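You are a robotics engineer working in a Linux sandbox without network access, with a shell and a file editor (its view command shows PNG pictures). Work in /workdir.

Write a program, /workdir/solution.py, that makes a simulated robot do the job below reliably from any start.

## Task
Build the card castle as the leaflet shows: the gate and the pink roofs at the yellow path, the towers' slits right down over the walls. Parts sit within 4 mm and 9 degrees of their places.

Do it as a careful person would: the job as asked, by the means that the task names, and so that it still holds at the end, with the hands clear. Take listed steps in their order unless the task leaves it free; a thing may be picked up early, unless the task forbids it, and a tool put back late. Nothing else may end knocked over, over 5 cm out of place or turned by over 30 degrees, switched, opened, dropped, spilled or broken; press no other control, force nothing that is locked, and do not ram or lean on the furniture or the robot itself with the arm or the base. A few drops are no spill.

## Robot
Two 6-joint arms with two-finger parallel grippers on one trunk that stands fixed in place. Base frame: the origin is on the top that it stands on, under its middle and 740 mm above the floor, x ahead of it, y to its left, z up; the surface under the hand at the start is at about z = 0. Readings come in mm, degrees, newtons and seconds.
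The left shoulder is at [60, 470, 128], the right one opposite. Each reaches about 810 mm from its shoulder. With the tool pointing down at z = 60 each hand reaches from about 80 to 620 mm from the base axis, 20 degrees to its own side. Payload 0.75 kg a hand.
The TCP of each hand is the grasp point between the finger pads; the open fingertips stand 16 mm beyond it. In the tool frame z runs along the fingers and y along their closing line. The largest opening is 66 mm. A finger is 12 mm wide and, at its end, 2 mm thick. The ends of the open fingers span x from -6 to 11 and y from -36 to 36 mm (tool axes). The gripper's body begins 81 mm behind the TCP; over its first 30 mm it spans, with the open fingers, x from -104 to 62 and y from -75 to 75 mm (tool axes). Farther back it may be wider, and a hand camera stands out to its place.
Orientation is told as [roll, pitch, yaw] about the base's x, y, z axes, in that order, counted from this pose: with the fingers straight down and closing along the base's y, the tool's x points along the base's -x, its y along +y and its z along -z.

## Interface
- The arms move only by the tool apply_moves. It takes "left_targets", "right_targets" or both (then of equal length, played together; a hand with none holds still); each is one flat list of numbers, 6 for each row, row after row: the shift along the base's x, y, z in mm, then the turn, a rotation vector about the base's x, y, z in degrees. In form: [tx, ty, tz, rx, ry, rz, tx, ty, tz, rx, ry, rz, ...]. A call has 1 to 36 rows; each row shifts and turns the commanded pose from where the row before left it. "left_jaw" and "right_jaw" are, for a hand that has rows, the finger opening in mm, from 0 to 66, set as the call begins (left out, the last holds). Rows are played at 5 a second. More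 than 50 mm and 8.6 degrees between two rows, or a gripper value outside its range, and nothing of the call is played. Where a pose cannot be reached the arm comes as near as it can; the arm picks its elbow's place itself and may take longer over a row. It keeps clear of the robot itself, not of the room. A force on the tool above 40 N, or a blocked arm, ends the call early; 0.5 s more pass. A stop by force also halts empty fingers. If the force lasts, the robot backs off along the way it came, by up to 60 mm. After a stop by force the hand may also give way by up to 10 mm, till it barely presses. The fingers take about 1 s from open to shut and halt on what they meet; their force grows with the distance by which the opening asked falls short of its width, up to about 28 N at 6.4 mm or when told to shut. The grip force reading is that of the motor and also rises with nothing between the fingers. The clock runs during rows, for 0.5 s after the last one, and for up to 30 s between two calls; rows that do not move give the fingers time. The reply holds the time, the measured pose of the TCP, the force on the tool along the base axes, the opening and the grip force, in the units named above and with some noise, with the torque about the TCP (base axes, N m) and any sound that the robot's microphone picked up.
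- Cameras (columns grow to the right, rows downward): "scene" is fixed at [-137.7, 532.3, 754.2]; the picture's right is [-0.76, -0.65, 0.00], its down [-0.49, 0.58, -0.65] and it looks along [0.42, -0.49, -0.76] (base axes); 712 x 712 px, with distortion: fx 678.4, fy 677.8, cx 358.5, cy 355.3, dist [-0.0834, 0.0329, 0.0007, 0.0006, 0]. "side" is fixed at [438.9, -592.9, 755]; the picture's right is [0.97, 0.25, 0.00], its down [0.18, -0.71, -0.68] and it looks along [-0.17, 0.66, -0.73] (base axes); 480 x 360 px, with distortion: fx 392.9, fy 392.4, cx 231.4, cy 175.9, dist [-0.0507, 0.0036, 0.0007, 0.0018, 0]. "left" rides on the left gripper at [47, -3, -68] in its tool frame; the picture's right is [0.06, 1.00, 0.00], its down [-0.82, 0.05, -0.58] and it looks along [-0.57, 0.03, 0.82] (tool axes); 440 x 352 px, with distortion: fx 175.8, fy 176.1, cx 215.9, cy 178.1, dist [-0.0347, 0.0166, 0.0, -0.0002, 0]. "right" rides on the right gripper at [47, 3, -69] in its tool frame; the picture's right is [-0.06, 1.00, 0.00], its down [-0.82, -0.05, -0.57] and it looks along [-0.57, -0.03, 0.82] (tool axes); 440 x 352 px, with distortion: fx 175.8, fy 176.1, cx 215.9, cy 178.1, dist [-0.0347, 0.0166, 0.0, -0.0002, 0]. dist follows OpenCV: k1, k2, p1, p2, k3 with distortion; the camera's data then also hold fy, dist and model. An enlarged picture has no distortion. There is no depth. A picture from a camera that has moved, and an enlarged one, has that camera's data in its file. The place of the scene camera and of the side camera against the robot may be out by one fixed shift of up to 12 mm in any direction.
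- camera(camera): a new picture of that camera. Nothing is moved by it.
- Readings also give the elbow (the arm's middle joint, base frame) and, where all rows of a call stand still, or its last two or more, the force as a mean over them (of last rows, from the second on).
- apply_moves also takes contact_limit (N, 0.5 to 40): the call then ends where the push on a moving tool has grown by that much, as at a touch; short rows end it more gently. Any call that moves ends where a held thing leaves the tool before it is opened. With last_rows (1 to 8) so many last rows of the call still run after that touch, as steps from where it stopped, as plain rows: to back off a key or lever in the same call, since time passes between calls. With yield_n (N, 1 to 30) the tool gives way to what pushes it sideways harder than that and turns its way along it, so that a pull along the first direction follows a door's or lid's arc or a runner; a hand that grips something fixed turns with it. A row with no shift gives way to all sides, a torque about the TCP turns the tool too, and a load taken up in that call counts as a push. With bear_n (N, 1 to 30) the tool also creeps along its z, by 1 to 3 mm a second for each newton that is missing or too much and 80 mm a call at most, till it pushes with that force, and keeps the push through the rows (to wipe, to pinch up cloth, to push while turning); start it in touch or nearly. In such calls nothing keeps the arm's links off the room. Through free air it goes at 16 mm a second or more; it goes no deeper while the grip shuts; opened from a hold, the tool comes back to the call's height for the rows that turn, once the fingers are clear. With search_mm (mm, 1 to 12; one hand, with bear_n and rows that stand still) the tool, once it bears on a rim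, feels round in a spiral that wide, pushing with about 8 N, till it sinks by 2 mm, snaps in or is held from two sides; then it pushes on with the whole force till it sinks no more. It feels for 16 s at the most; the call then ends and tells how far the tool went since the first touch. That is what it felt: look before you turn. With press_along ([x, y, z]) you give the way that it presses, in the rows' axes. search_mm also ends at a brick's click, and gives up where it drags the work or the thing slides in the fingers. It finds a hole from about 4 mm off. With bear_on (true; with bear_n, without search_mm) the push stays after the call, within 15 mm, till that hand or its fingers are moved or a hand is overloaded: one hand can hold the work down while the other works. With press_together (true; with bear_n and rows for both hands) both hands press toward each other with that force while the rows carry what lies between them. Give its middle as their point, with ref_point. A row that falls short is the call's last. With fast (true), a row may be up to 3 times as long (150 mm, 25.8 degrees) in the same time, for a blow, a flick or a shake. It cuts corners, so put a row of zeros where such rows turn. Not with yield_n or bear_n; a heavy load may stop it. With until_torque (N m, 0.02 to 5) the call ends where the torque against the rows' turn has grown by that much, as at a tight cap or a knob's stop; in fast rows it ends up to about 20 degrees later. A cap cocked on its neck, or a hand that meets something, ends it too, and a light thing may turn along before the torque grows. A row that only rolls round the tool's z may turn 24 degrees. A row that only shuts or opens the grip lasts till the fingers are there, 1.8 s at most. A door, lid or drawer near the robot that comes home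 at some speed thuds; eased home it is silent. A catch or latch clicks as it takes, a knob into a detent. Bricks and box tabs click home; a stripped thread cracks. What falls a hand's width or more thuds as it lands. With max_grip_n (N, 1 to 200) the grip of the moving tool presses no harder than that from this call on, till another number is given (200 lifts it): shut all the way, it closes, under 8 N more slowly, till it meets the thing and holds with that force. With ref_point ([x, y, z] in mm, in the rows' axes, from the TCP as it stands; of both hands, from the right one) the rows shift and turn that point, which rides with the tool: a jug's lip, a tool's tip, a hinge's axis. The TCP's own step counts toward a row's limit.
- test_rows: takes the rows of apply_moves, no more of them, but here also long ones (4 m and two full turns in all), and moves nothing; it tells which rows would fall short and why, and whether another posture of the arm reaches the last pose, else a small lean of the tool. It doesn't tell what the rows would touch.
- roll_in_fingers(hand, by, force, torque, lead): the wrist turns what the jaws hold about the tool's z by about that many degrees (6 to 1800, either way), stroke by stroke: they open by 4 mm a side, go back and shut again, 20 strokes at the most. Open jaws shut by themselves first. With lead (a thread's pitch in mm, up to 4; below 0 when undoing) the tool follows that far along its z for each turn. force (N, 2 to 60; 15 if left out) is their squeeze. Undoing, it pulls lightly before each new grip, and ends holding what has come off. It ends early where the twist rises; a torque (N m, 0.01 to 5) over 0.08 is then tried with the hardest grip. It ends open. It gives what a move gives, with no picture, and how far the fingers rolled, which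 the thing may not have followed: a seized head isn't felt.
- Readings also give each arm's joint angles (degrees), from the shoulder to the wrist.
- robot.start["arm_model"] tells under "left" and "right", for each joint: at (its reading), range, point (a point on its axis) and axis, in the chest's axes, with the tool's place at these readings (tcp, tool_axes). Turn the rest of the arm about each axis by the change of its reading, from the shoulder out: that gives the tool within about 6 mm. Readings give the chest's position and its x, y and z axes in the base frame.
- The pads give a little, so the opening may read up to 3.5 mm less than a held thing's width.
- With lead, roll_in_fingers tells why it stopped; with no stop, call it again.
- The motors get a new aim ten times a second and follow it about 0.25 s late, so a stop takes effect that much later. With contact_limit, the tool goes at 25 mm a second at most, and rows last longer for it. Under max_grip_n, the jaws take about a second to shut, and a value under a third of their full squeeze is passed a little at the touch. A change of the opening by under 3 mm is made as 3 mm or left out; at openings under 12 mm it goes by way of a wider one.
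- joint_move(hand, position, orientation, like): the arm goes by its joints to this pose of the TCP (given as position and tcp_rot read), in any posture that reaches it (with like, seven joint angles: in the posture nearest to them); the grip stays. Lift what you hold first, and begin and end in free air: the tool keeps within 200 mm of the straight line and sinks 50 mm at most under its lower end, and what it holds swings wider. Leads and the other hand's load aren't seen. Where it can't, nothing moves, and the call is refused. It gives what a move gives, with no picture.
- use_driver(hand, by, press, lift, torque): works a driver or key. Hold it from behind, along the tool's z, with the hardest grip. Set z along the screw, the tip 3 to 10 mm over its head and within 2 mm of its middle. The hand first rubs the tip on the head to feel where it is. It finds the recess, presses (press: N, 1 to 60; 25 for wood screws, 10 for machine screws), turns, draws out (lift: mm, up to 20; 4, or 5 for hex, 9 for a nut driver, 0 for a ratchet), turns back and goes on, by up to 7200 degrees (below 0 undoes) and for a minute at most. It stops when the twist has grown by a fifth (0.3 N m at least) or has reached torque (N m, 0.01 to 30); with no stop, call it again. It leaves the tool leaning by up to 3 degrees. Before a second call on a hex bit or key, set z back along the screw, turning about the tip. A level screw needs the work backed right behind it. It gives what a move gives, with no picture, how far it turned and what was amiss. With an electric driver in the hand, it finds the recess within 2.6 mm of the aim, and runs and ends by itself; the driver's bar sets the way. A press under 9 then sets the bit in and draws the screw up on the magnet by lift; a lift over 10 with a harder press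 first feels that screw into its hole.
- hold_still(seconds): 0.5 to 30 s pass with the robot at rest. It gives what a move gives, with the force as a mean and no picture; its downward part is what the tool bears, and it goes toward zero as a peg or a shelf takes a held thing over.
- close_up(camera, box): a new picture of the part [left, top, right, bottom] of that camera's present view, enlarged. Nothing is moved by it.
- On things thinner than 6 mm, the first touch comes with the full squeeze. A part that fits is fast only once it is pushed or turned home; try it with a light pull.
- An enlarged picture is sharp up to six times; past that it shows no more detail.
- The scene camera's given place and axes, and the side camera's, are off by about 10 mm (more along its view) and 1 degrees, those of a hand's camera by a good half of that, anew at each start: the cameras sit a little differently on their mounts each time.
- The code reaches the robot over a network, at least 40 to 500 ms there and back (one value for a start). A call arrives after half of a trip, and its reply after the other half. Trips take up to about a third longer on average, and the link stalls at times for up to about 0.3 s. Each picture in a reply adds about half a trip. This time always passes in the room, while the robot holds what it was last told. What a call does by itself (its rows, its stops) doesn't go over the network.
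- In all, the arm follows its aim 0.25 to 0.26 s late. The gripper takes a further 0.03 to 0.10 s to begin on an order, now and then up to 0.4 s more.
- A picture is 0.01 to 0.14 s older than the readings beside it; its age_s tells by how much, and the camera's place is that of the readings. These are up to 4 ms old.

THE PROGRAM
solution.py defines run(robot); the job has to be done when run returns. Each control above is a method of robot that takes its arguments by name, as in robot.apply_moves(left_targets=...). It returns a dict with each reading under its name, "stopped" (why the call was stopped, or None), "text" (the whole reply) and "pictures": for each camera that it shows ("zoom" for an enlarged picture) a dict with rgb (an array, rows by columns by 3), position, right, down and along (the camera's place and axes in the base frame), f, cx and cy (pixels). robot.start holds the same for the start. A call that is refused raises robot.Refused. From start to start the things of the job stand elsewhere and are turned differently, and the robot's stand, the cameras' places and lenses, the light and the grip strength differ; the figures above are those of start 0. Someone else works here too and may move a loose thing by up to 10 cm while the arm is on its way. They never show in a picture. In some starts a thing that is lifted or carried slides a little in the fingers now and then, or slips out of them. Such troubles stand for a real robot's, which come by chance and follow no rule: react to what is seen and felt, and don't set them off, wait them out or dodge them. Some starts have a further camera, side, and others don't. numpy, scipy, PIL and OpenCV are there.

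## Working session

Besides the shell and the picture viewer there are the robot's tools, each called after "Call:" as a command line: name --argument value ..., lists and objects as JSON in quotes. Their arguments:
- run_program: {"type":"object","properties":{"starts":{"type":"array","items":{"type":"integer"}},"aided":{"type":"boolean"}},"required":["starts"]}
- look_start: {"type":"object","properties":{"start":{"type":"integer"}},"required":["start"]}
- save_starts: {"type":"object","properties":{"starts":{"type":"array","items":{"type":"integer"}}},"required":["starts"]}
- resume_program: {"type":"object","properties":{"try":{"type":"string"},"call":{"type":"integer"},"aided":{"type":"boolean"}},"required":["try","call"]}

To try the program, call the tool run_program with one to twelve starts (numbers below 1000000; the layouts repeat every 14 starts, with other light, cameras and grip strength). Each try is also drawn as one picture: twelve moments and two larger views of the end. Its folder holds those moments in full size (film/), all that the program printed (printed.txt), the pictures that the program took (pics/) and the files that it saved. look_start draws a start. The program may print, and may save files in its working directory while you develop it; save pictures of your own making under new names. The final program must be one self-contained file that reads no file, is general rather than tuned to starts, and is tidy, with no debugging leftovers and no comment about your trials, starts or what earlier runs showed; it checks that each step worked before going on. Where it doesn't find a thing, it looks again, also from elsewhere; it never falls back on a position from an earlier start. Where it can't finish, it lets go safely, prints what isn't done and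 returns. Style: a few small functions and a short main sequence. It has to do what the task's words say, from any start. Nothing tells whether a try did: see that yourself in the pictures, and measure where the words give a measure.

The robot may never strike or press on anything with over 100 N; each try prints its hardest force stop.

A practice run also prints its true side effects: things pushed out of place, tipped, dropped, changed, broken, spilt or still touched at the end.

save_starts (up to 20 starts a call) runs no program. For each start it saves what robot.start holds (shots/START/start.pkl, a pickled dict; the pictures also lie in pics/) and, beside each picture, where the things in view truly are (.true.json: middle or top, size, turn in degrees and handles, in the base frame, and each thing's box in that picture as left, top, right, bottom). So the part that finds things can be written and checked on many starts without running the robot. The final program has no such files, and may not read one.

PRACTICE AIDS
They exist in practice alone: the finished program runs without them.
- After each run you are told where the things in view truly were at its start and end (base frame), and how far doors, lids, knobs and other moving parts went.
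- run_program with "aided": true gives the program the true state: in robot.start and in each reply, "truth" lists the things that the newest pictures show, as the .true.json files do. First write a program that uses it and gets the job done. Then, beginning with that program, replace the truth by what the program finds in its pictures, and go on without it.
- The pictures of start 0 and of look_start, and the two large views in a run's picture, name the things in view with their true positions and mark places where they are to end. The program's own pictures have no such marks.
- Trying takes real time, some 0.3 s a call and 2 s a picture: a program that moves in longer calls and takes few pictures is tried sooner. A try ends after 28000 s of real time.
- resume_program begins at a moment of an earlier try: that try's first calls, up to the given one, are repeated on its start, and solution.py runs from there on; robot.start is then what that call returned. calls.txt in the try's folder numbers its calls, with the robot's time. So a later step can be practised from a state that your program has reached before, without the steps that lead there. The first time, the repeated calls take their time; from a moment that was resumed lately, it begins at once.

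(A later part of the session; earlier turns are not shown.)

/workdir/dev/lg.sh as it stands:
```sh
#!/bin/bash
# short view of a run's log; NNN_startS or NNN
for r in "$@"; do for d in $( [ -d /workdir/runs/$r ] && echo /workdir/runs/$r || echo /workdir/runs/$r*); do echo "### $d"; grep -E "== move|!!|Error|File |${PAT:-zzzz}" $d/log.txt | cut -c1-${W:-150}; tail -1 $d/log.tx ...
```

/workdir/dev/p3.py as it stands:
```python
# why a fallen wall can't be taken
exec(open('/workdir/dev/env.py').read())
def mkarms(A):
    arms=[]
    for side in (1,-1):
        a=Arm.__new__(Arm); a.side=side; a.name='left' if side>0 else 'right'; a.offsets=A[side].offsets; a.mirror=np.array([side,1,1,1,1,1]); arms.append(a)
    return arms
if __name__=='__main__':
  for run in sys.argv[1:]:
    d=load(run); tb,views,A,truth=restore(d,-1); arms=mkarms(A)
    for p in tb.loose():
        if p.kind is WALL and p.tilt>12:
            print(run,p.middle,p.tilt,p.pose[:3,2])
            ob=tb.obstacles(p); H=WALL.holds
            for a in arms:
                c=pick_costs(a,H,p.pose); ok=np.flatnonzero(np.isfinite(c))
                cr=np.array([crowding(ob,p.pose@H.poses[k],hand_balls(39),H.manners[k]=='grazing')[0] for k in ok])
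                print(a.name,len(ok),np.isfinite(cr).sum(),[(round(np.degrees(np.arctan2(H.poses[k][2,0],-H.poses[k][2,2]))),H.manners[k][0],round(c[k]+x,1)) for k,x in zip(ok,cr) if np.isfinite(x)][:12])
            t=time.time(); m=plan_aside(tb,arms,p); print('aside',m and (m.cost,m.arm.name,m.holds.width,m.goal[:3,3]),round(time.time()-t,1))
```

```bash
cd /workdir; cat src/f_see.py; cat src/c_models.py; cat dev/env.py; cat dev/x6.py
```

```text
# ---------------------------------------------------------------- finding everything on the table

class Votes:
    """For points in the room over the table, how well all pictures agree that a kind of part is there."""

    CELL, LOW, SHAPE = 6.0, np.array([-138.0, -498, -6]), np.array([108, 167, 31])

    def __init__(self, views, known):
        cells = (grid(*map(np.arange, self.SHAPE)) * self.CELL + self.LOW).astype(np.float32)
        channels = [kind.paints for kind in KINDS] + [("table",), ("wood",)]
        sums = np.zeros((len(cells), len(channels) + 2), np.float32)
        for view in (view for view in views if not view.close):
            like = {paint: likeness(view.colour, paint) for paint in PAINTS}
            *layers, ground, solid = (np.max([like[paint] for paint in paints], axis=0) for paints in
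                                      channels + [("table", "wood", "green"), ("white", "lilac", "hole")])
            layers += [cv2.erode(ground * (1 - solid), np.ones((2, 2))), np.ones_like(ground)]
            ahead = np.flatnonzero(unit(cells - np.float32(view.eye)) @ np.float32(view.pose[:3, 2]) > 0.5)
            column, row = np.clip(view.project(cells[ahead]).round().astype(int), 0, view.size - 1).T
            telling = view.arm.clear.copy()
            for part in known:
                corners = apply(part.pose, part.kind.coarse)
                if ((corners - view.eye) @ view.pose[:3, 2]).min() > 20:
                    cv2.fillConvexPoly(telling, cv2.convexHull(view.project(corners).round().astype(np.int32)), 0)
            sums[ahead] += (np.dstack(layers) * telling[..., None])[row, column]
        *shares, empty = (sums[:, :-1] / (sums[:, -1:] + 1)).T.reshape(-1, *self.SHAPE)
        self.shares = {kind: share * np.exp(-6 * empty) for kind, share in zip(KINDS, shares)}
        unseen = 0.5 / (sums[:, -1] + 1).reshape(self.SHAPE)
        self.grounds = {level: (share + unseen)[..., level] for level, share in ((1, shares[-2]), (2, shares[-1]))}
        self.cells = cells.reshape(*self.SHAPE, 3)

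    def flat_spots(self):
        """Points with bare table or board all round them."""
        disc = cv2.getStructuringElement(cv2.MORPH_ELLIPSE, (11, 11))
        return np.concatenate([self.cells[:, :, level][cv2.erode(share, disc, borderValue=0) > 0.4]
                               for level, share in self.grounds.items()])

    def at(self, kind, points):
        index = np.moveaxis((points - self.LOW) / self.CELL, -1, 0)
        return map_coordinates(self.shares[kind], index, order=1, mode="nearest")

    def erase(self, kind, pose, margin):
        """Take back the votes in and round a part."""
        near = np.linalg.norm(self.cells - pose[:3, 3], axis=-1) < 120
        self.shares[kind][near] *= outside(kind.hull, apply(inv(pose), self.cells[near])) > margin

    def scattered(self, kind, upright, rng, count=6000):
        """Random poses, standing or fallen, whose middles lie where the votes stand out."""
        share, (x, _, z) = self.shares[kind].astype(float), np.moveaxis(self.cells, -1, 0)
        salience = np.clip(gaussian_filter(share, 1.2) - gaussian_filter(share, 5), 1e-6, None) ** 2
        level = np.abs(z - 7 - kind.top / 2) < 7 if upright else np.interp(z, [-6, 0, 45, 60, 120], [0, 1, 1, 0.1, 0])
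        salience *= level * (np.abs(x - 175) < 250)
        tilts = rng.choice([0] if upright else [20, 45, 70, 90, 90, 90, 90, 120], count)
        poses = np.tile(np.eye(4), (count, 1, 1))
        poses[:, :3, :3] = spin(2, rng.uniform(0, 360, count)) @ spin(0, tilts) @ spin(2, rng.normal(0, 10, count))
        poses[:, :3, 3] = rng.choice(self.cells.reshape(-1, 3), count, p=salience.ravel() / salience.sum())
        poses[:, 2, 3] = BOARD + 1 + kind.top / 2 if upright else poses[:, 2, 3]
        return poses @ frame(at=-kind.top / 2 * Z)

    def search(self, kind, probes, poses, freedom, rng):
        """By random steps from some poses, the one at which a shape stands out best."""
        inner, outer, outward = probes
        middle = inner.mean(0)
        for size in np.geomspace(1, 0.15, 12):
            within, without = (poses[:, None, :3, 3] + points @ np.swapaxes(poses[:, :3, :3], 1, 2)
                               for points in (inner, outer))
            beside = np.clip(1.1 - np.abs(poses[:, 2, :3] @ outward.T - 0.15) / 0.7, 0.001, 1)  # votes blur up and down
            merits = ((self.at(kind, within) * (within[..., 2] > -2)).mean(1)
                      - (self.at(kind, without) * beside).sum(1) / beside.sum(1))
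            order = np.argsort(-merits)[:400]
            middles = within[order].mean(1)
            betters = np.triu(np.linalg.norm(middles[:, None] - middles, axis=2) < 40).sum(0)
            best = poses[order[betters < 4][:20]]
            poses = np.tile(best, (16, 1, 1))
            steps = rng.normal(0, size, (len(poses), 6)) * freedom * (np.arange(len(poses)) >= len(best))[:, None]
            poses[:, :3, 3] += poses[:, :3, :3] @ middle + steps[:, :3]
            poses[:, :3, :3] = Rotation.from_rotvec(steps[:, 3:], degrees=True).as_matrix() @ poses[:, :3, :3]
            poses[:, :3, 3] -= poses[:, :3, :3] @ middle
        return best[0]


def probes_of(kind, rng, count=65):
    """Points just inside a part, points a little way outside it, and the outward direction at those."""
    points = rng.uniform(kind.cloud.min(0) - 12, kind.cloud.max(0) + 12, (8000, 3))
    clouds = points, points[::-1] * [1, kind is not WALL, 1]
    inner, outer = (np.concatenate([some[np.abs(outside(kind.hull, some) - height) < 3.3][:count] for some in clouds])
                    for height in (-3, 7))
    return inner, outer, kind.hull[(outer @ kind.hull[:, :3].T + kind.hull[:, 3]).argmax(1), :3]


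def views_of(views, point, count=6):
    """The views that show a point largest."""
    def shows(view):
        pixels = view.project(point + 25 * np.r_[np.eye(3), -np.eye(3)])
        clear = view.holds(pixels) if view.close else view.sample(pixels, view.arm.clear)
        return (point - view.eye) @ view.pose[:3, 2] > 0 and clear.mean() > 0.8

    return sorted(filter(shows, views), key=lambda view: np.linalg.norm(point - view.eye) / view.focal[0])[:count]


def find_leaflet(views, votes, rng):
    """The pose of the leaflet, as a thing to keep clear of: a white slope with green in its pictures."""
    inner = grid([16, 30], np.arange(-200, 201, 20), [12])
    outer = np.r_[grid([-8], np.arange(-200, 201, 20), [12]), grid(np.arange(16, 40, 4), [-226, 226], [12, 18])]

    def rough(turns):
        poses = np.array([frame(turn * Z) @ frame(at=[far, aside, 0]) for turn, far, aside in
                          grid(turns, np.arange(50, 480, 10), np.arange(-200, 201, 25))])
        return votes.search(TOWER, (inner, outer, 0 * outer), poses, [5, 15, 0, 0, 0, 1.5], rng)

    def green(pose):
        near, points = views_of(views, pose[:3, 3], 12), apply(pose, Table.LEAFLET_CLOUD)
        return sum((likeness(view.sample(view.project(points)), "green") > 0.5)
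                   @ view.sample(view.project(points), view.arm.clear) / len(near) for view in near)

    poses = [rough(ahead + turn + np.array([-3, 0, 3])) for ahead in (0, 180) for turn in range(-27, 28, 9)]
    poses, best = sorted((pose for pose in poses if green(pose) > 3), key=green, reverse=True), Fit(None)
    for aside, pose in itertools.product((0, -35, 35, -70, 70, -105, 105), poses):
        guess, near = pose @ frame(at=aside * Y), views_of(views, pose[:3, 3], 12)
        best = max(best, fit_model(near, LEAFLET, guess, [10, 20, 1, 0.5, 0.5, 4], reaches=(14, 8, 4)), key=Fit.merit)
        if best.share > 0.62:
            break
    return best.pose


def resting_spots(table, arms, spots):
    """Of some bare spots, those in easy reach that are surely on the table, but not in the walls' rack."""
    things = table.obstacles().data
    things = things[things[:, 2] < 20, :2]
    spots = spots[((spots[:, :2] > things.min(0) + 40) & (spots[:, :2] < things.max(0) - 40)).all(1)]
    for wall in table.of_kind(WALL):
        spots = spots[(np.abs(apply(inv(wall.pose), spots)[:, :2]) > [70, 45]).any(1)]
    hands = np.array([frame(TOOL_DOWN, spot + 40 * Z) for spot in spots])
    return spots[np.max([arm.leeway(hands) for arm in arms], axis=0) > 2]


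def find_slits(table, views, tower):
    """Turn the tower's pose about its axis, or end over end, till slits and windows lie where it has looked dark."""
    turns, heights = np.meshgrid(np.arange(0, 360, 3), np.arange(5.5, 90, 4), indexing="ij")
    outward, scenery = spin(2, turns)[..., 0], table.scenery(but=tower)
    marks = (((np.abs(wrap(turns)) < 4) | (np.abs(turns - 90) < 4)) & (heights < SLIT_TOP)
             | (np.abs(turns - 225) < 13) & (np.abs(np.abs(heights - 55) - 17) < 8))
    fresh = np.zeros(turns.shape)
    for view in views:
        pose = fit_model([view], TUBE, tower.pose, [2, 2, 2, 1, 1, 1], scenery, (4, 3)).pose
        points = apply(pose, TOWER_RADIUS * outward + heights[..., None] * Z)
        rays, pixels = unit(points - view.eye), view.project(points)
        first = cast_rays([(TUBE, pose), *scenery, *view.hand], view.eye, rays.reshape(-1, 3))[0].reshape(turns.shape)
        facing = -(unit(rays @ pose[:3, :3] * [1, 1, 0.6]) * outward).sum(-1)
        seen = (first == 0) & view.holds(pixels) & (facing > 0.3)
        light = view.sample(pixels)[..., 0] * seen
        dark = np.ma.array(np.sort(light, axis=1)[:, -4:-3] - light, mask=~seen)
        dark = np.clip((dark - np.ma.median(dark, axis=0)).filled(0), 0, 0.6)
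        dark = np.max([0.8 * np.roll(dark, 1, 0), dark, 0.8 * np.roll(dark, -1, 0)], axis=0)
        weight = seen * (seen.sum(1, keepdims=True) > 11) * np.minimum(facing / 0.3 - 1, 1)
        fresh += (dark - 0.2) * weight * (1 if view.close else 0.5)
    both = np.array([tower.darkness + 0 * fresh, fresh])
    choices = {(step, way): np.roll(both, -step - (way < 0), 1)[:, ::way, ::way]
               for step in range(len(turns)) for way in (1, -1)}
    scores = {key: maps[:, marks].sum() for key, maps in choices.items()}
    step, way = max(scores, key=scores.get)
    rival = max(score for (s, w), score in scores.items() if w != way or abs(wrap(3 * (s - step))) > 20)
    tower.sure, (old, fresh) = scores[step, way] > rival + 6, choices[step, way]
    fine = max(range(-8, 9), key=lambda k: np.roll(np.maximum(fresh, 0) + 0.15 * old, -k, 0)[marks].sum())
    log("slits", scores[step, way], rival, step, way, fine)
    tower.darkness = old + np.roll(fresh, -fine, 0)
    over = np.eye(4) if way > 0 else frame(180 * X, TOWER_TOP * Z)
    tower.pose = tower.pose @ frame(3 * step * Z) @ over @ frame(3 * fine * Z)


def search_fit(table, views, solids, part, doubt):
    """Fit a part from its rough pose and, till that is convincing, from poses in which it would look much the same."""
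    def merit(fit):
        return fit.merit() * (0.5 if overlaps(table, Part(part.kind, fit.pose), part) else 1)

    scenery, changes = table.scenery(but=part), part.kind.lookalikes
    reaches = (16, 8, 4) if views and views[0].close else (10, 6, 4)
    best = fit_model(views, solids, part.pose, doubt, scenery, reaches)
    for change in changes if best.share > 0.2 and (best.share < 0.75 or part.kind is WALL) else []:
        if doubt[3] > 3 or change[2, 3] == 0:
            best = max(best, fit_model(views, solids, best.pose @ change, doubt, scenery, reaches[1:]), key=merit)
    for change in changes[table.rng.choice(len(changes), 20)]:
        if doubt[3] > 3 and 0.3 < best.share < 0.75:
            start = nudged(best.pose @ change, table.rng.normal(0, doubt / 2))
            best = max(best, fit_model(views, solids, start, doubt, scenery, reaches), key=merit)
    return best


def confirm(table, views, part, doubt):
    """Correct a part's pose from pictures; the fit."""
    kind, scenery, rough = part.kind, table.scenery(but=part), TUBE if part.kind is TOWER else part.kind.solids
    fit = search_fit(table, views, rough, part, doubt)
    for view in views:
        if view.close:  # it shows more than the arm knows of its own pose
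            view.move(fit.pose @ inv(fit_model([view], rough, fit.pose, [2, 2, 2, 0.5, 0.5, 0.5], scenery).pose))
    part.pose = fit.pose
    if fit.share > 0.25 and kind is TOWER:
        find_slits(table, views, part)
    fit = fit_model(views, kind.solids, part.pose, doubt, scenery, (6, 4, 3))
    part.pose = fit.pose
    return fit


def is_same(part, other):
    """Whether two parts of a kind are really one."""
    across = np.abs(apply(inv(part.pose) @ other.pose, other.kind.coarse)[:, 1]).mean()
    apart = np.linalg.norm(part.middle - other.middle)
    return part.kind is other.kind and (apart < 50 and across < 6 if part.kind is WALL else apart < 15)


def overlaps(table, part, but=None):
    """Whether a part would reach into the table top, the base or another part."""
    points, others = apply(part.pose, part.kind.coarse), [other for other in table.parts if other is not but]
    hulls = [(other.kind.hull, other.pose, 11 if other.kind is TOWER else 5) for other in others]  # towers are hollow
    hulls.append((BASE[0].planes, table.base, 5))
    return (points[:, 2].min() < -7 or any(is_same(other, part) for other in others)
            or any((outside(hull, apply(inv(pose), points)) < -deep).mean() > 0.03 for hull, pose, deep in hulls))


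def guesses_for(table, votes, kind):
    """Rough poses, one by one, at which a missing part may be: standing ones first, then those that lie anyhow."""
    share, rng, tried = votes.shares[kind], table.rng, []
    for name, places in table.work_left()[:1]:
        if table.spots is not None and name.replace("gate", "wall") == kind.name:
            yield from (table.base @ PLACES[place] @ lean for place in places for lean in kind.leans)
    for upright, tries in ((True, 3 + kind.number), (False, 12)):
        votes.shares[kind] = share.copy()
        for _ in range(tries):
            for part in table.parts:
                if kind is WALL and part.racked and part not in tried:
                    tried.append(part)
                    yield from (part.pose @ frame(at=side * RACK_PITCH * Y) for side in (-1, 1))
                if part.kind is kind:
                    votes.erase(kind, part.pose, 15)
            freedom = [6, 6, 0, 0, 0, 10] if upright else [6, 6, 6, 10, 10, 10]
            pose = votes.search(kind, probes_of(kind, rng), votes.scattered(kind, upright, rng), freedom, rng)
            yield pose
            votes.erase(kind, pose, 0)
    for wall, side, tilt in itertools.product(table.of_kind(WALL) * (kind is WALL), (-1, 1), (15, 25, 38, 55)):
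        if wall.tilt < 12:  # leaning against another wall
            yield wall.pose @ frame(side * tilt * X, side * (3 + 60 * np.sin(np.radians(tilt))) * Y)


def find_parts(table, views, votes, enough=0.58, phantoms=()):
    """Add the parts that the table lacks, as far as the pictures show them; those that need a closer look."""
    possible, doubtful = outside(BASE[0].planes, apply(inv(table.base), votes.cells)) > 4, []
    if table.leaflet is not None:
        cells = apply(inv(table.leaflet), votes.cells)
        possible &= (cells[..., 0] < 0.47 * cells[..., 2]) | (np.abs(cells[..., 1]) > 230)
    for kind in KINDS:
        votes.shares[kind] *= possible
        for pose in guesses_for(table, votes, kind) if len(table.of_kind(kind)) < kind.number else []:
            part = Part(kind, pose)
            if any(is_same(other, part) for other in table.parts):
                continue
            doubt = [10, 10, 1, 1.5, 1.5, 15] if kind is WALL and part.tilt < 10 else [10, 10, 10, 15, 15, 15]
            fit = confirm(table, views_of(views, part.middle), part, np.array(doubt))
            good = (fit.share > (0.48 if part.racked else enough) and fit.count > 60 and not overlaps(table, part)
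                    and not any(np.linalg.norm(gap(other.pose, part.pose)) < 7 for other in phantoms))
            log("  found" if good else "  not", kind.name, part.middle.round(), round(part.tilt), 0, fit.share, fit.count)
            if good:
                table.parts.append(part)
                faint = fit.share < (0.6 if part.racked else 0.7)
                if faint or kind is TOWER or part.tilt > 30 or table.is_on_base(part):
                    doubtful.append(part)
                if len(table.of_kind(kind)) == kind.number:
                    break
    return doubtful


def door_darkness(table, views, wall):
    """By how much the wall's faces are darker where a gate has its door than to the sides of that."""
    points, lights = apply(wall.pose, grid([-30, -7, 7, 30], [0], [18, 22, 26])), []
    for view in views_of(views, wall.middle, 10):
        scene = [(WALL.solids, wall.pose), *table.scenery(but=wall)]
        number = cast_rays(scene, view.eye, unit(points - view.eye))[0].reshape(4, 3)
        light = view.sample(view.project(points))[:, 0].reshape(4, 3)
        if abs(unit(wall.middle - view.eye) @ wall.pose[:3, 1]) > 0.15:
            lights += list(([1, -1, -1, 1] @ light / 2)[np.isin(number, (0, 1)).all(0)])
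    return np.median(lights) if lights else 0.0


# ---------------------------------------------------------------- the shapes of the kit and of the fingers

FLOOR, PITCH = 12.0, 65.0  # the base plate's top; how far slots and discs lie from its middle
WALL_SHOULDER, WALL_TOP = 55.0, 64.0
TOWER_RADIUS, TOWER_BORE, TOWER_TOP, SLIT_TOP = 22.0, 20.5, 95.0, 56.3
BOARD, RACK_PITCH = 6.0, 45.0  # the boards' top; how far apart the walls stand in their rack
ROOF_RADIUS, ROOF_PLUG, ROOF_TOP = 26.0, 8.2, 65.0


def rings(*levels, count=32):
    """The corners of circles round z, each given as radius and height."""
    turn = np.linspace(0, 2 * np.pi, count, endpoint=False)
    return np.concatenate([np.c_[r * np.cos(turn), r * np.sin(turn), np.full(count, z)] for r, z in levels])


def slot_model(top):
    """The corners of the two rails between which a wall stands, along x."""
    rail = [(2.3, 0), (7.05, 0), (7.05, top), (3.6, top), (2.3, top - 1.3)]
    return np.array([[(x, side * y, z) for x in (-34, 34) for y, z in rail] for side in (-1, 1)])


def base_model():
    """The base, with its path toward -y."""
    film = [FLOOR, FLOOR + 0.05]
    path = [(side * x, y, z) for side in (-1, 1) for x, y in ((24, -99.6), (18, -70)) for z in film]
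    solids = [Solid("green", grid([-99.6, 99.6], [-99.6, 99.6], [0, FLOOR]), spacing=4),
              Solid("white", grid([-60, 60], [-60, 60], film), spacing=4), Solid("yellow", path, traced=False)]
    disc = rings((19.6, 0), (19.6, 3.7), (17.1, 6.2)) + [PITCH, PITCH, FLOOR]
    rails = slot_model(8.2) + [0, PITCH, FLOOR]
    return solids + [Solid("wood", apply(frame(90 * k * Z), shape)) for k in range(4) for shape in (disc, *rails)]


def wall_model():
    """A wall standing along x: its two printed faces, the card between them and the card's top edges."""
    steps = [-53, -38.5, -27.5, -16.5, -5.5, 5.5, 16.5, 27.5, 38.5, 53]
    tops = [(span, WALL_TOP if k % 2 else WALL_SHOULDER) for k, span in enumerate(zip(steps, steps[1:]))]
    blocks = [((-53, 53), (6.3, WALL_SHOULDER)), ((-44.6, 44.6), (0, 6.3))]
    blocks += [(span, (WALL_SHOULDER, top)) for span, top in tops[1::2]]
    return ([Solid("lilac", grid(span, [y - 0.02, y + 0.02], heights), spacing=2)
             for span, heights in blocks for y in (-1.5, 1.5)]
            + [Solid("rim", grid(span, [-1.48, 1.48], [top, top + 0.04]), spacing=2) for span, top in tops]
            + [Solid("rim", grid(span, [-1.48, 1.48], heights), traced=False) for span, heights in blocks])


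def tower_model():
    """A standing tower with its slits toward +x and +y and its windows opposite."""
    def patch(paint, turn, corners):
        slope = max(y for y, _ in corners) / 2 / TOWER_RADIUS
        return [Solid(paint, apply(frame(turn * Z), [(TOWER_RADIUS + lift - slope * y, side * y, z) for y, z in corners
                                                     for lift in (0.2, 0.22)]), spacing=2) for side in (-1, 1)]

    solids = [Solid("white", rings((TOWER_RADIUS, 0), (TOWER_RADIUS, TOWER_TOP), count=48), spacing=2)]
    for paint, r, half in (("wood", TOWER_RADIUS, 0.03), ("hole", TOWER_BORE, 0.06)):
        solids += [Solid(paint, rings((r, z - half), (r, z + half), count=48), spacing=2) for z in (0, TOWER_TOP)]
    for turn in (0, 90):
        solids += patch("hole", turn, [(0, 8), (2.1, 8), (2.1, SLIT_TOP), (0, SLIT_TOP)])
        solids += patch("hole", turn, [(0, 0), (4.5, 0), (2.1, 8), (0, 8)])
    for sill in (28.4, 62.6):
        arch = [(6.8 * np.cos(t), sill + 14.7 + 6.25 * np.sin(t)) for t in np.linspace(0, np.pi / 2, 5)]
        solids += patch("purple", 225, [(0, sill), (6.8, sill)] + arch)
    return solids


def roof_model(paint):
    """A standing roof: its cone, the gold band and the plug under it."""
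    return [Solid(paint, rings((ROOF_RADIUS, ROOF_PLUG), (ROOF_RADIUS, 19.7), (1.2, ROOF_TOP), count=48), spacing=2),
            Solid("yellow", rings((ROOF_RADIUS + 0.1, 16.2), (ROOF_RADIUS + 0.1, 19.7), count=48), spacing=2),
            Solid("wood", rings((17, 0), (19.6, 2.6), (19.6, ROOF_PLUG)))]


def finger_model(opening, grown=0.0):
    """Both fingers in the tool frame, as far back as a hand camera sees them."""
    cuts = [(16 + grown, -1.6, 8.5, -0.08, 1.5), (-24, -15.9, 16.3, 3.9, 19.8), (-70, -30, 32, 3, 26)]
    fingers = []
    for side in (-1, 1):
        corners = [[(x, side * (opening / 2 + y), z) for x in (low - grown, high + grown)
                    for y in (inner - grown, outer + grown)] for z, low, high, inner, outer in cuts]
        fingers += [Solid("black", corners[0] + corners[1], spacing=1.2),
                    Solid("black", corners[1] + corners[2], traced=False)]
    return fingers


def skin(solids, spacing=3.0):
    """Points all over the surface of some solids."""
    points = []
    for solid in solids:
        for triangle in solid.corners[ConvexHull(solid.corners).simplices]:
            sides = np.linalg.norm(triangle - np.roll(triangle, 1, 0), axis=1)
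            a, b, c = np.roll(triangle, -sides.argmin(), 0)
            counts = (np.array([sides.max(), sides.min()]) / spacing * 1.5).astype(int) + 2
            far, across = grid(np.linspace(0, 1, counts[0]), np.linspace(0, 1, counts[1])).T[..., None]
            points.append(b + far * (a + across * (c - a) - b))
    points = np.concatenate(points)
    return points[np.unique(np.round(points / spacing) @ [1, 1e3, 1e6], return_index=True)[1]]


def hand_balls(opening):
    """Balls (x, y, z, radius) that cover the hand in the tool frame; those round its body have room to spare."""
    balls = [(x, y, -94, 23) for x in (-6, 14) for y in range(-60, 61, 15)]
    balls += [(35, 0, -86, 14), (53, 0, -82, 21), (-55, 0, -122, 24), (-5, 0, -125, 38), (0, 0, -160, 38),
              (0, 0, -200, 44)] + [(-85, y, z, 28) for y in (-8, 8) for z in (-114, -124)]
    for back in (1, 5, 10, 17, 26, 38, 52, 68, 85):
        radius, half = min(0.75 + 0.19 * back, 12), min(5 + 0.36 * back, 30)
        balls += [(3.5 + x * (half - radius), side * (opening / 2 + min(0.75 + 0.28 * back, 14)), 16 - back, radius)
                  for x in (-1, 0, 1) for side in (-1, 1)]
    return np.array(balls, float)


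BASE, RACK = base_model(), [Solid("wood", rail) for rail in slot_model(14)]
LEAFLET = [Solid("white", grid([0, 3], [-210, 210], [0, 265]) @ [X, Y, Z + 0.505 * X], spacing=8)]
import sys,glob,pickle,time
sys.path.insert(0,'/workdir/dev')
for f in sorted(glob.glob('/workdir/src/*.py')): exec(compile(open(f).read(),f,'exec'))
import plot as PL
np.set_printoptions(suppress=True,precision=2,linewidth=190)
def log(*a): print(*[round(float(x),2) if isinstance(x,(float,np.floating)) else x for x in a])
def note(*a,**k): pass
def load(run): return pickle.load(open((glob.glob(f'/workdir/runs/{run}/log.pkl')+glob.glob(f'/workdir/runs/{run}*/log.pkl'))[0],'rb'))
class Replay:
    class Refused(Exception): pass
    def __init__(s,d,start): s.rec,s.k,s.start=d['rec'],0,start
    def __getattr__(s,name):
        def call(**kw):
            n,_,r=s.rec[s.k]; s.k+=1; assert n==name,(n,name,s.k); return r
        return call
def draw(view,rgb,items,scale=2,others=(),col=(255,0,0),im=None):
    if im is None: im=cv2.resize(rgb,None,fx=scale,fy=scale,interpolation=cv2.INTER_CUBIC)
    for solids,pose in items:
        P,out,i,o=outline(view,solids,pose,others)
        if len(P):
            for u in (view.project(apply(pose,P))+.5)*scale-.5: cv2.circle(im,(int(round(u[0]*16)),int(round(u[1]*16))),12,col,-1,cv2.LINE_AA,4)
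    return im
def sview(s,arm=None):
    v=View(s['pic'],s['pose'],s['cast']); v.hand=[(finger_model(s['opening'],.8),s['hand'])]; v.close=False; v.arm=arm; return v
class FArm: pass
def restore(d,k):
    s=d['surveys'][k]; A={}
    for side,c in s['clear'].items():
        A[side]=FArm(); A[side].clear=c; A[side].side=side; A[side].offsets,A[side].mount,A[side].cast=s['calib'][side]; A[side].opening=66
    tb=Table(); tb.base,tb.leaflet,tb.spots=s['base'],s['leaflet'],s['spots']
    tb.rack=s.get('rack',[])
    for n,p,g,pl,su in s['parts']:
        q=Part({k.name:k for k in KINDS}[n],p); q.gate,q.place,q.suspect=g,pl,su; tb.parts.append(q)
    return tb,[sview(v,A[v['side']]) for v in s['views']],A,s['truth']
def read_pose(r,h): return frame(Rotation.from_euler('xyz',r[h+'_tcp_rot'],degrees=True).as_matrix()@TOOL_DOWN,r[h+'_position'])


PATIENCE = 6
_run, TABLES = run, []
_ti = Table.__init__
def _init(s): _ti(s); TABLES.append(s)
Table.__init__ = _init


def run(robot):
    try:
        _run(Spy(robot))
    except BaseException:
        import traceback; log(traceback.format_exc()); print(traceback.format_exc())
    dump(shots=SHOTS, surveys=SURVEYS)
```

```bash
cd /workdir; cp -r src /tmp/src_050; PAT='== move|TROUBLE|barred|stock' W=260 dev/lg.sh 050_start137 | tail -32; python3 dev/p7.py 050_start137 -1
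```

```text
### /workdir/runs/050_start137
  411 stock [('blue roof', ([ 102., -211.,   40.]), 1, None), ('blue roof', ([  -2., -328.,   39.]), 1, None), ('pink roof', ([   5., -254.,   39.]), 0, None), ('pink roof', ([ 100., -298.,   40.]), 2, None), ('wall', ([ 84., 203.,  38.]), 1, None), ('gate', (
  414 == move gate [ 39. 203.  38.] 0 [236. -48.  12.] left 5.66 -25.0 121
  459 == move wall [129. 204.  38.] 1 [178.  22.  13.] left 1.18 -20.0 159
  508 == move wall [ 84. 203.  38.] 2 [107. -36.  13.] left 2.07 -35.0 198
  552 == move wall [ -7. 203.  39.] 3 [ 166. -107.   14.] left 4.0 -45.0 238
  606 == move tower [205. 159.  54.] 5 [243.  16.  13.] left 0.01 -20.0 280
  702 == move tower [ 210. -205.   55.] 4 [ 231. -113.   14.] right 0.06 -20.0 341
  896 == move tower [ 164. -290.   55.] 7 [  99. -104.   12.] right 0.77 -35.0 400
  976 == move tower [192. 285.  54.] 6 [111.  25.  10.] left 1.74 -25.0 459
 1065 == move blue roof [ 102. -211.   40.] 11 [ 101. -101.  101.] right 0.74 -35.0 518
 1109 == move blue roof [  -2. -328.   39.] None [  22. -322.    8.] right 10.71 -50.0 556
 1133 == move blue roof [  21. -322.   40.] None [  46. -322.    9.] right 8.22 -45.0 579
 1156 == move blue roof [  34. -325.   40.] None [  40. -301.    9.] right 10.45 -40.0 601
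 1247 == move pink roof [ 100. -298.   40.] None [ 204. -270.    6.] right 0.06 -20.0 623
 1327 barred [([  13., -259.,   28.])]
 1394 !! TROUBLE no blue roof can be taken 655 
 1439 stock [('blue roof', ([ 101., -101.,  132.]), 0, 11), ('blue roof', ([  40., -302.,   40.]), 1, None), ('pink roof', ([   5., -254.,   39.]), 0, None), ('pink roof', ([ 204., -270.,   42.]), 1, None), ('wall', ([107., -36.,  44.]), 0, 2), ('gate', ([236.
 1483 !! TROUBLE no blue roof can be taken 706 
 1525 stock [('blue roof', ([ 102., -101.,  132.]), 0, 11), ('blue roof', ([  40., -302.,   40.]), 1, None), ('pink roof', ([   5., -254.,   39.]), 0, None), ('pink roof', ([ 204., -270.,   42.]), 1, None), ('wall', ([107., -36.,  44.]), 0, 2), ('gate', ([237.
 1553 !! TROUBLE no blue roof can be taken 758 
 1604 stock [('blue roof', ([ 102., -101.,  131.]), 0, 11), ('blue roof', ([  40., -302.,   40.]), 1, None), ('pink roof', ([   5., -254.,   39.]), 0, None), ('pink roof', ([ 204., -270.,   42.]), 1, None), ('wall', ([107., -36.,  44.]), 0, 2), ('gate', ([237.
 1626 !! TROUBLE no blue roof can be taken 810 
 1670 stock [('blue roof', ([ 102., -101.,  132.]), 0, 11), ('blue roof', ([  40., -302.,   40.]), 1, None), ('pink roof', ([   5., -254.,   39.]), 0, None), ('pink roof', ([ 204., -270.,   42.]), 1, None), ('wall', ([107., -36.,  44.]), 0, 2), ('gate', ([237.
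 1692 !! TROUBLE no blue roof can be taken 862 
 1737 stock [('blue roof', ([ 102., -101.,  132.]), 0, 11), ('blue roof', ([  40., -302.,   40.]), 1, None), ('pink roof', ([   5., -254.,   39.]), 0, None), ('pink roof', ([ 204., -270.,   42.]), 1, None), ('wall', ([107., -36.,  44.]), 0, 2), ('gate', ([237.
 1757 !! TROUBLE no blue roof can be taken 914 
 1757 !! TROUBLE no blue roof can be taken 914 
[array([-1.44, -0.05,  0.04,  2.64, -1.16,  4.22]), array([-0.9 , -0.44, -0.18,  1.12,  2.06,  0.62])]
blue roof [  40. -302.   40.] 1
  left 0 0 []
  right 137 0 []
      (-30, -84) 0.6 -1.7 0 [-13.98  47.   -52.    12.  ] [  60. -357.   83.]
      (-35, -74) 0.7 -0.0 0 [ -1.6  -35.15  11.     1.7 ] [  25. -270.   25.]
      (-35, -84) 0.7 -1.8 0 [ 14.  60. -94.  23.] [ 103. -366.   88.]
      (-40, -74) 0.7 0.2 0 [ -0.92 -34.03  15.     0.94] [  25. -270.   21.]
      (-30, -74) 0.8 -0.3 0 [ -1.6  -35.15  11.     1.7 ] [  25. -270.   25.]
      (-40, -84) 0.9 -2.2 0 [ 14.  60. -94.  23.] [ 115. -372.   88.]
      (-25, -84) 1.0 -1.9 0 [-13.98  47.   -52.    12.  ] [  60. -357.   88.]
      (-25, -94) 1.1 -4.1 1 [ 20.98  47.   -52.    12.  ] [  82. -359.   88.]
      (-30, -94) 1.1 -4.8 0 [ 14.  60. -94.  23.] [  99. -364.   88.]
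      (-45, -74) 1.1 0.4 0 [ -1.6  -35.15  11.     1.7 ] [  27. -267.   25.]
      (-40, -64) 1.1 -1.7 0 [  3.5  -36.55   6.     2.65] [  27. -267.   25.]
      (-35, -94) 1.2 -10.4 0 [ 14.  60. -94.  23.] [ 103. -366.   88.]
      (-35, -64) 1.2 -1.5 0 [  3.5  -36.55   6.     2.65] [  27. -267.   27.]
      (-45, -84) 1.2 -2.1 0 [ -6.  60. -94.  23.] [ 103. -366.   88.]
pink roof [   5. -254.   39.] 0
  left 0 0 []
  right 82 1 [(35, 56, 16.5)]
pink roof [ 204. -270.   42.] 1
  left 10 0 []
      (-60, -4) 6.3 -35.9 0 [   0.    0. -160.   38.] [ 214. -124.  108.]
      (-55, -4) 6.4 -23.7 0 [   0.    0. -160.   38.] [ 214. -130.  108.]
      (-65, -4) 6.6 -30.0 0 [   0.    0. -160.   38.] [ 208. -117.   98.]
      (-65, -14) 8.5 -30.2 0 [   0.    0. -160.   38.] [ 249. -122.   96.]
      (-60, -14) 9.4 -35.9 0 [   0.    0. -160.   38.] [ 239. -126.  108.]
      (65, 176) 12.9 -36.5 0 [ -85.    8. -114.   28.] [ 210. -120.    1.]
      (60, 176) 13.3 -33.3 0 [   0.    0. -160.   38.] [ 217. -120.  108.]
      (55, 176) 14.0 -29.4 0 [   0.    0. -160.   38.] [ 213. -128.  108.]
      (65, 166) 14.7 -36.2 0 [ -85.    8. -114.   28.] [ 234. -122.    1.]
      (60, 166) 15.8 -33.4 0 [   0.    0. -160.   38.] [ 240. -125.  108.]
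  right 667 505 [(-50, -84, 2.6), (-45, -84, 1.1), (-40, -84, 0.7), (-35, -84, 0.4), (-30, -84, 0.1), (-25, -84, 0.0), (-20, -84, 0.0), (-15, -84, 0.1), (-10, -84, 0.3), (-5, -84, 0.6), (0, -84, 1.0), (5, -84, 1.5), (10, -84, 6.3), (15, -84, 7.4)]
```

```bash
cd /workdir; PAT='== move|TROUBLE|barred|gripped' W=200 dev/lg.sh 050_start142 | tail -32; ls runs/050_start137; cat dev/lg.sh
```

```text
  983 == move wall [ -1. 221.  44.] 1 [167. -93.  15.] left 4.85 -45.0 351
  999 gripped 32.8 4.1 [ 0.12 -0.53  0.26  0.05 -0.47 -0.3 ]
 1048 == move tower [330. 367.  46.] 7 [231.  38.  14.] left 0.01 -20.0 391
 1057 gripped 42.6 6.0 [ 0.2  -1.13  1.04 -0.05 -0.17  0.1 ]
 1151 == move tower [ 216. -171.   56.] 6 [232. -92.  15.] right 0.51 -20.0 451
 1160 gripped 42.6 6.2 [-0.2  -0.18  2.    0.19 -0.21  0.14]
 1249 == move tower [214. 287.  53.] 4 [101.  36.  13.] left 0.93 -35.0 510
 1257 gripped 42.9 6.1 [ 0.7  -0.39  1.25 -0.28 -0.1  -0.06]
 1347 == move tower [ 324. -289.   26.] None [ 300. -426.    0.] right 8.93 -75.0 570
 1355 gripped 42.6 7.1 [ 0.47 -0.51  2.05 -0.   -0.08 -0.13]
 1414 == move tower [ 300. -426.   52.] 5 [102. -94.  15.] right 0.75 -35.0 604
 1421 gripped 42.6 7.3 [ 0.74 -0.46  1.69 -0.07 -0.02 -0.05]
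 1499 == move blue roof [ 134. -185.   41.] 10 [232. -91. 102.] right 0.07 -25.0 668
 1505 gripped 50.5 6.2 [-0.85 -0.17  0.91  0.2  -0.02  0.37]
 1530 barred [([  34., -317.,   31.])]
 1532 == move blue roof [  30. -321.   39.] 11 [231.  39. 100.] right 11.47 -55.0 710
 1535 !! TROUBLE out of reach 714 
 1594 barred [([  35., -320.,   65.])]
 1597 == move blue roof [  30. -322.   40.] None [  69. -283.    9.] right 7.83 -55.0 778
 1603 gripped 29.3 6.9 [-0.63 -0.46  0.59 -0.25  0.07 -0.01]
 1606 !! TROUBLE stopped in row 24 (right hand): the held thing left the tool; the commanded pose is now the measured one 789 
 1658 barred [([  36., -312.,   32.])]
 1660 == move blue roof [  31. -314.   40.] None [  70. -276.    9.] right 8.6 -25.0 853
 1668 gripped 25.2 6.0 [ 0.54 -0.19 -1.55 -0.14 -0.3   0.09]
 1669 !! TROUBLE stopped in row 4 (right hand): the held thing left the tool; the commanded pose is now the measured one 865 
 1717 == move blue roof [  31. -307.   40.] 11 [229.  39.  98.] right 11.38 35.0 926
 1724 gripped 50.5 5.9 [ 0.34 -0.14  0.59  0.1   0.05 -0.17]
 1761 == move pink roof [ 140. -322.   41.] 9 [102. -92. 102.] right 0.81 -35.0 970
 1767 gripped 50.5 5.8 [ 0.53  0.89  1.61  0.22 -0.29 -0.11]
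 1794 == move pink roof [  12. -212.   39.] 8 [101.  38. 100.] right 2.55 -45.0 1009
 1802 gripped 50.5 5.6 [ 0.89  0.14  1.24 -0.03 -0.19  0.14]
 1831    built gate 0 [-0.06  0.05  0.1   0.08 -0.2  -0.12] None
calls.txt
film
film.png
log.pkl
log.txt
pics
printed.txt
solution.py
#!/bin/bash
# short view of a run's log; NNN_startS or NNN
for r in "$@"; do for d in $( [ -d /workdir/runs/$r ] && echo /workdir/runs/$r || echo /workdir/runs/$r*); do echo "### $d"; grep -E "== move|!!|Error|File |${PAT:-zzzz}" $d/log.txt | cut -c1-${W:-150}; tail -1 $d/log.txt | cut -c1-100; done; done
```

```bash
cd /workdir; for d in runs/0[345]*; do grep -A14 -E "== move (blue|pink) roof .* None" $d/log.txt 2>/dev/null | awk -v d=$d '/== move/{m=$0} /gripped/{ if ($3+0<45 && m!="") {print d, m; print "      ",$0; f=1} } /TROUBLE|study/{ if(f){print "      ",substr($0,1,130)}; f=0; m=""}'; done | cut -c1-170
```

```text
runs/040_start11   728 == move blue roof [  -3. -327.   40.] None [  36. -317.   11.] right 10.94 -40.0 836
         732 gripped 28.3 2.8 [ 0.01  0.34  0.74  0.07 -0.01 -0.45]
         737 study blue roof [  37. -316.   42.] [ 0.33  1.13 -1.58  0.67  0.64  7.8 ] 0.85 #602 #603 #604
runs/040_start25   596 == move blue roof [  -2. -328.   40.] None [  37. -318.   10.] right 10.63 -45.0 612
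         601 gripped 30.4 3.3 [-0.04 -0.46  1.14 -0.25 -0.36  0.05]
         602 !! TROUBLE stopped in row 17 (right hand): the held thing left the tool; the commanded pose is now the measured one 626
runs/040_start25   639 == move blue roof [  -2. -328.   40.] None [  36. -318.   10.] right 14.88 -45.0 687
         643 gripped 30.0 4.3 [ 0.94  0.43  0.43  0.15 -0.21  0.19]
         649 study blue roof [  36. -318.   40.] [-0.57  0.27 -2.49  0.28 -0.26  1.26] 0.83 #476 #477 #478
runs/040_start39   506 == move blue roof [  -3. -328.   39.] None [  36. -318.    9.] right 10.62 -50.0 563
         511 gripped 30.3 2.4 [-0.7  -0.09  0.6   0.   -0.    0.04]
         516 study blue roof [  36. -319.   40.] [-0.76 -1.3  -1.32  0.12  0.82  2.72] 0.83 #406 #407 #408
runs/041_start11   530 == move blue roof [  -1. -327.   40.] None [  37. -317.    9.] right 10.72 -45.0 630
         534 gripped 30.6 4.5 [1.22 0.1  0.86 0.32 0.01 0.25]
         539 study blue roof [  39. -317.   40.] [ 1.65  0.32 -1.45  0.17  0.35  3.  ] 0.84 #434 #435 #436
runs/046_start102  1140 == move blue roof [   8. -286.   41.] None [  47. -298.   10.] right 1.82 -40.0 576
        1149 gripped 31.0 4.4 [ 0.36  0.56  1.71 -0.04  0.03  0.15]
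        1160 study blue roof [  47. -307.   39.] [ 0.63 -0.7  -2.27 18.   -0.12 -2.73] 0.85 #415 #416 #417
runs/046_start109  1158 == move blue roof [  -2. -327.   39.] None [  36. -317.    8.] right 10.53 -45.0 628
        1165 gripped 30.4 6.9 [ 0.69  1.1   0.95  0.25 -0.06 -0.07]
        1174 study blue roof [  35. -317.   40.] [-2.11 -0.18 -0.47  0.26  0.64 -2.01] 0.82 #423 #424 #425
runs/047_start114   939 == move blue roof [  30. -322.   40.] None [  69. -283.    9.] right 5.09 -55.0 678
         944 gripped 29.8 6.6 [ 1.43  0.61  0.85  0.34 -0.32 -0.41]
         956 study blue roof [  70. -282.   41.] [ 1.15  1.05 -0.76  0.33 -0.44 -1.08] 0.76 #450 #451 #452
runs/049_start11   948 == move blue roof [  -1. -327.   40.] None [  37. -317.    9.] right 10.43 -40.0 652
         955 gripped 30.6 6.1 [ 0.97  0.29  1.14  0.09  0.02 -0.2 ]
         965 study blue roof [  40. -317.   40.] [ 2.46  0.17 -1.37  0.46  0.37  4.94] 0.85 #408 #409 #410
runs/050_start137  1109 == move blue roof [  -2. -328.   39.] None [  22. -322.    8.] right 10.71 -50.0 556
        1118 gripped 29.5 6.7 [ 0.54 -0.11  0.55 -0.06  0.17 -0.15]
        1130 study blue roof [  21. -322.   40.] [-1.1  -0.7  -0.41  0.36  0.78  4.18] 0.81 #404 #405 #406
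runs/050_start137  1133 == move blue roof [  21. -322.   40.] None [  46. -322.    9.] right 8.22 -45.0 579
        1141 gripped 29.5 6.9 [-0.25  0.12  0.48 -0.03 -0.04 -0.  ]
        1153 study blue roof [  34. -325.   40.] [-12.05  -2.62  -1.3    0.07  -0.     0.91] 0.8 #409 #410 #411
runs/050_start137  1156 == move blue roof [  34. -325.   40.] None [  40. -301.    9.] right 10.45 -40.0 601
        1164 gripped 29.9 7.1 [-0.12  0.71  0.66  0.11 -0.07  0.19]
        1182 study blue roof [  40. -302.   40.] [-1.   -1.32 -1.43  0.42  0.07 -3.14] 0.74 #414 #415 #416
runs/050_start142  1597 == move blue roof [  30. -322.   40.] None [  69. -283.    9.] right 7.83 -55.0 778
        1603 gripped 29.3 6.9 [-0.63 -0.46  0.59 -0.25  0.07 -0.01]
        1606 !! TROUBLE stopped in row 24 (right hand): the held thing left the tool; the commanded pose is now the measured one 789 
runs/050_start142  1660 == move blue roof [  31. -314.   40.] None [  70. -276.    9.] right 8.6 -25.0 853
        1668 gripped 25.2 6.0 [ 0.54 -0.19 -1.55 -0.14 -0.3   0.09]
        1669 !! TROUBLE stopped in row 4 (right hand): the held thing left the tool; the commanded pose is now the measured one 865 
runs/050_start144  1141 == move blue roof [   8. -287.   40.] None [  46. -298.    9.] right 1.84 -40.0 596
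        1150 gripped 28.9 4.8 [-0.09  0.92  0.35  0.2  -0.05 -0.03]
        1162 study blue roof [  46. -297.   37.] [-0.45  0.89 -4.94  0.71 -0.04  0.03] 0.04 #437 #438 #439
runs/050_start144  1244 == move blue roof [   9. -310.   35.] None [  47. -300.    4.] right 2.11 -40.0 671
        1252 gripped 29.5 5.1 [ 1.11  0.35  0.45  0.32 -0.07  0.1 ]
        1265 study blue roof [  39. -309.   41.] [-9.5  -7.75  4.73  2.    2.12 -1.38] 0.21 #463 #464 #465
```

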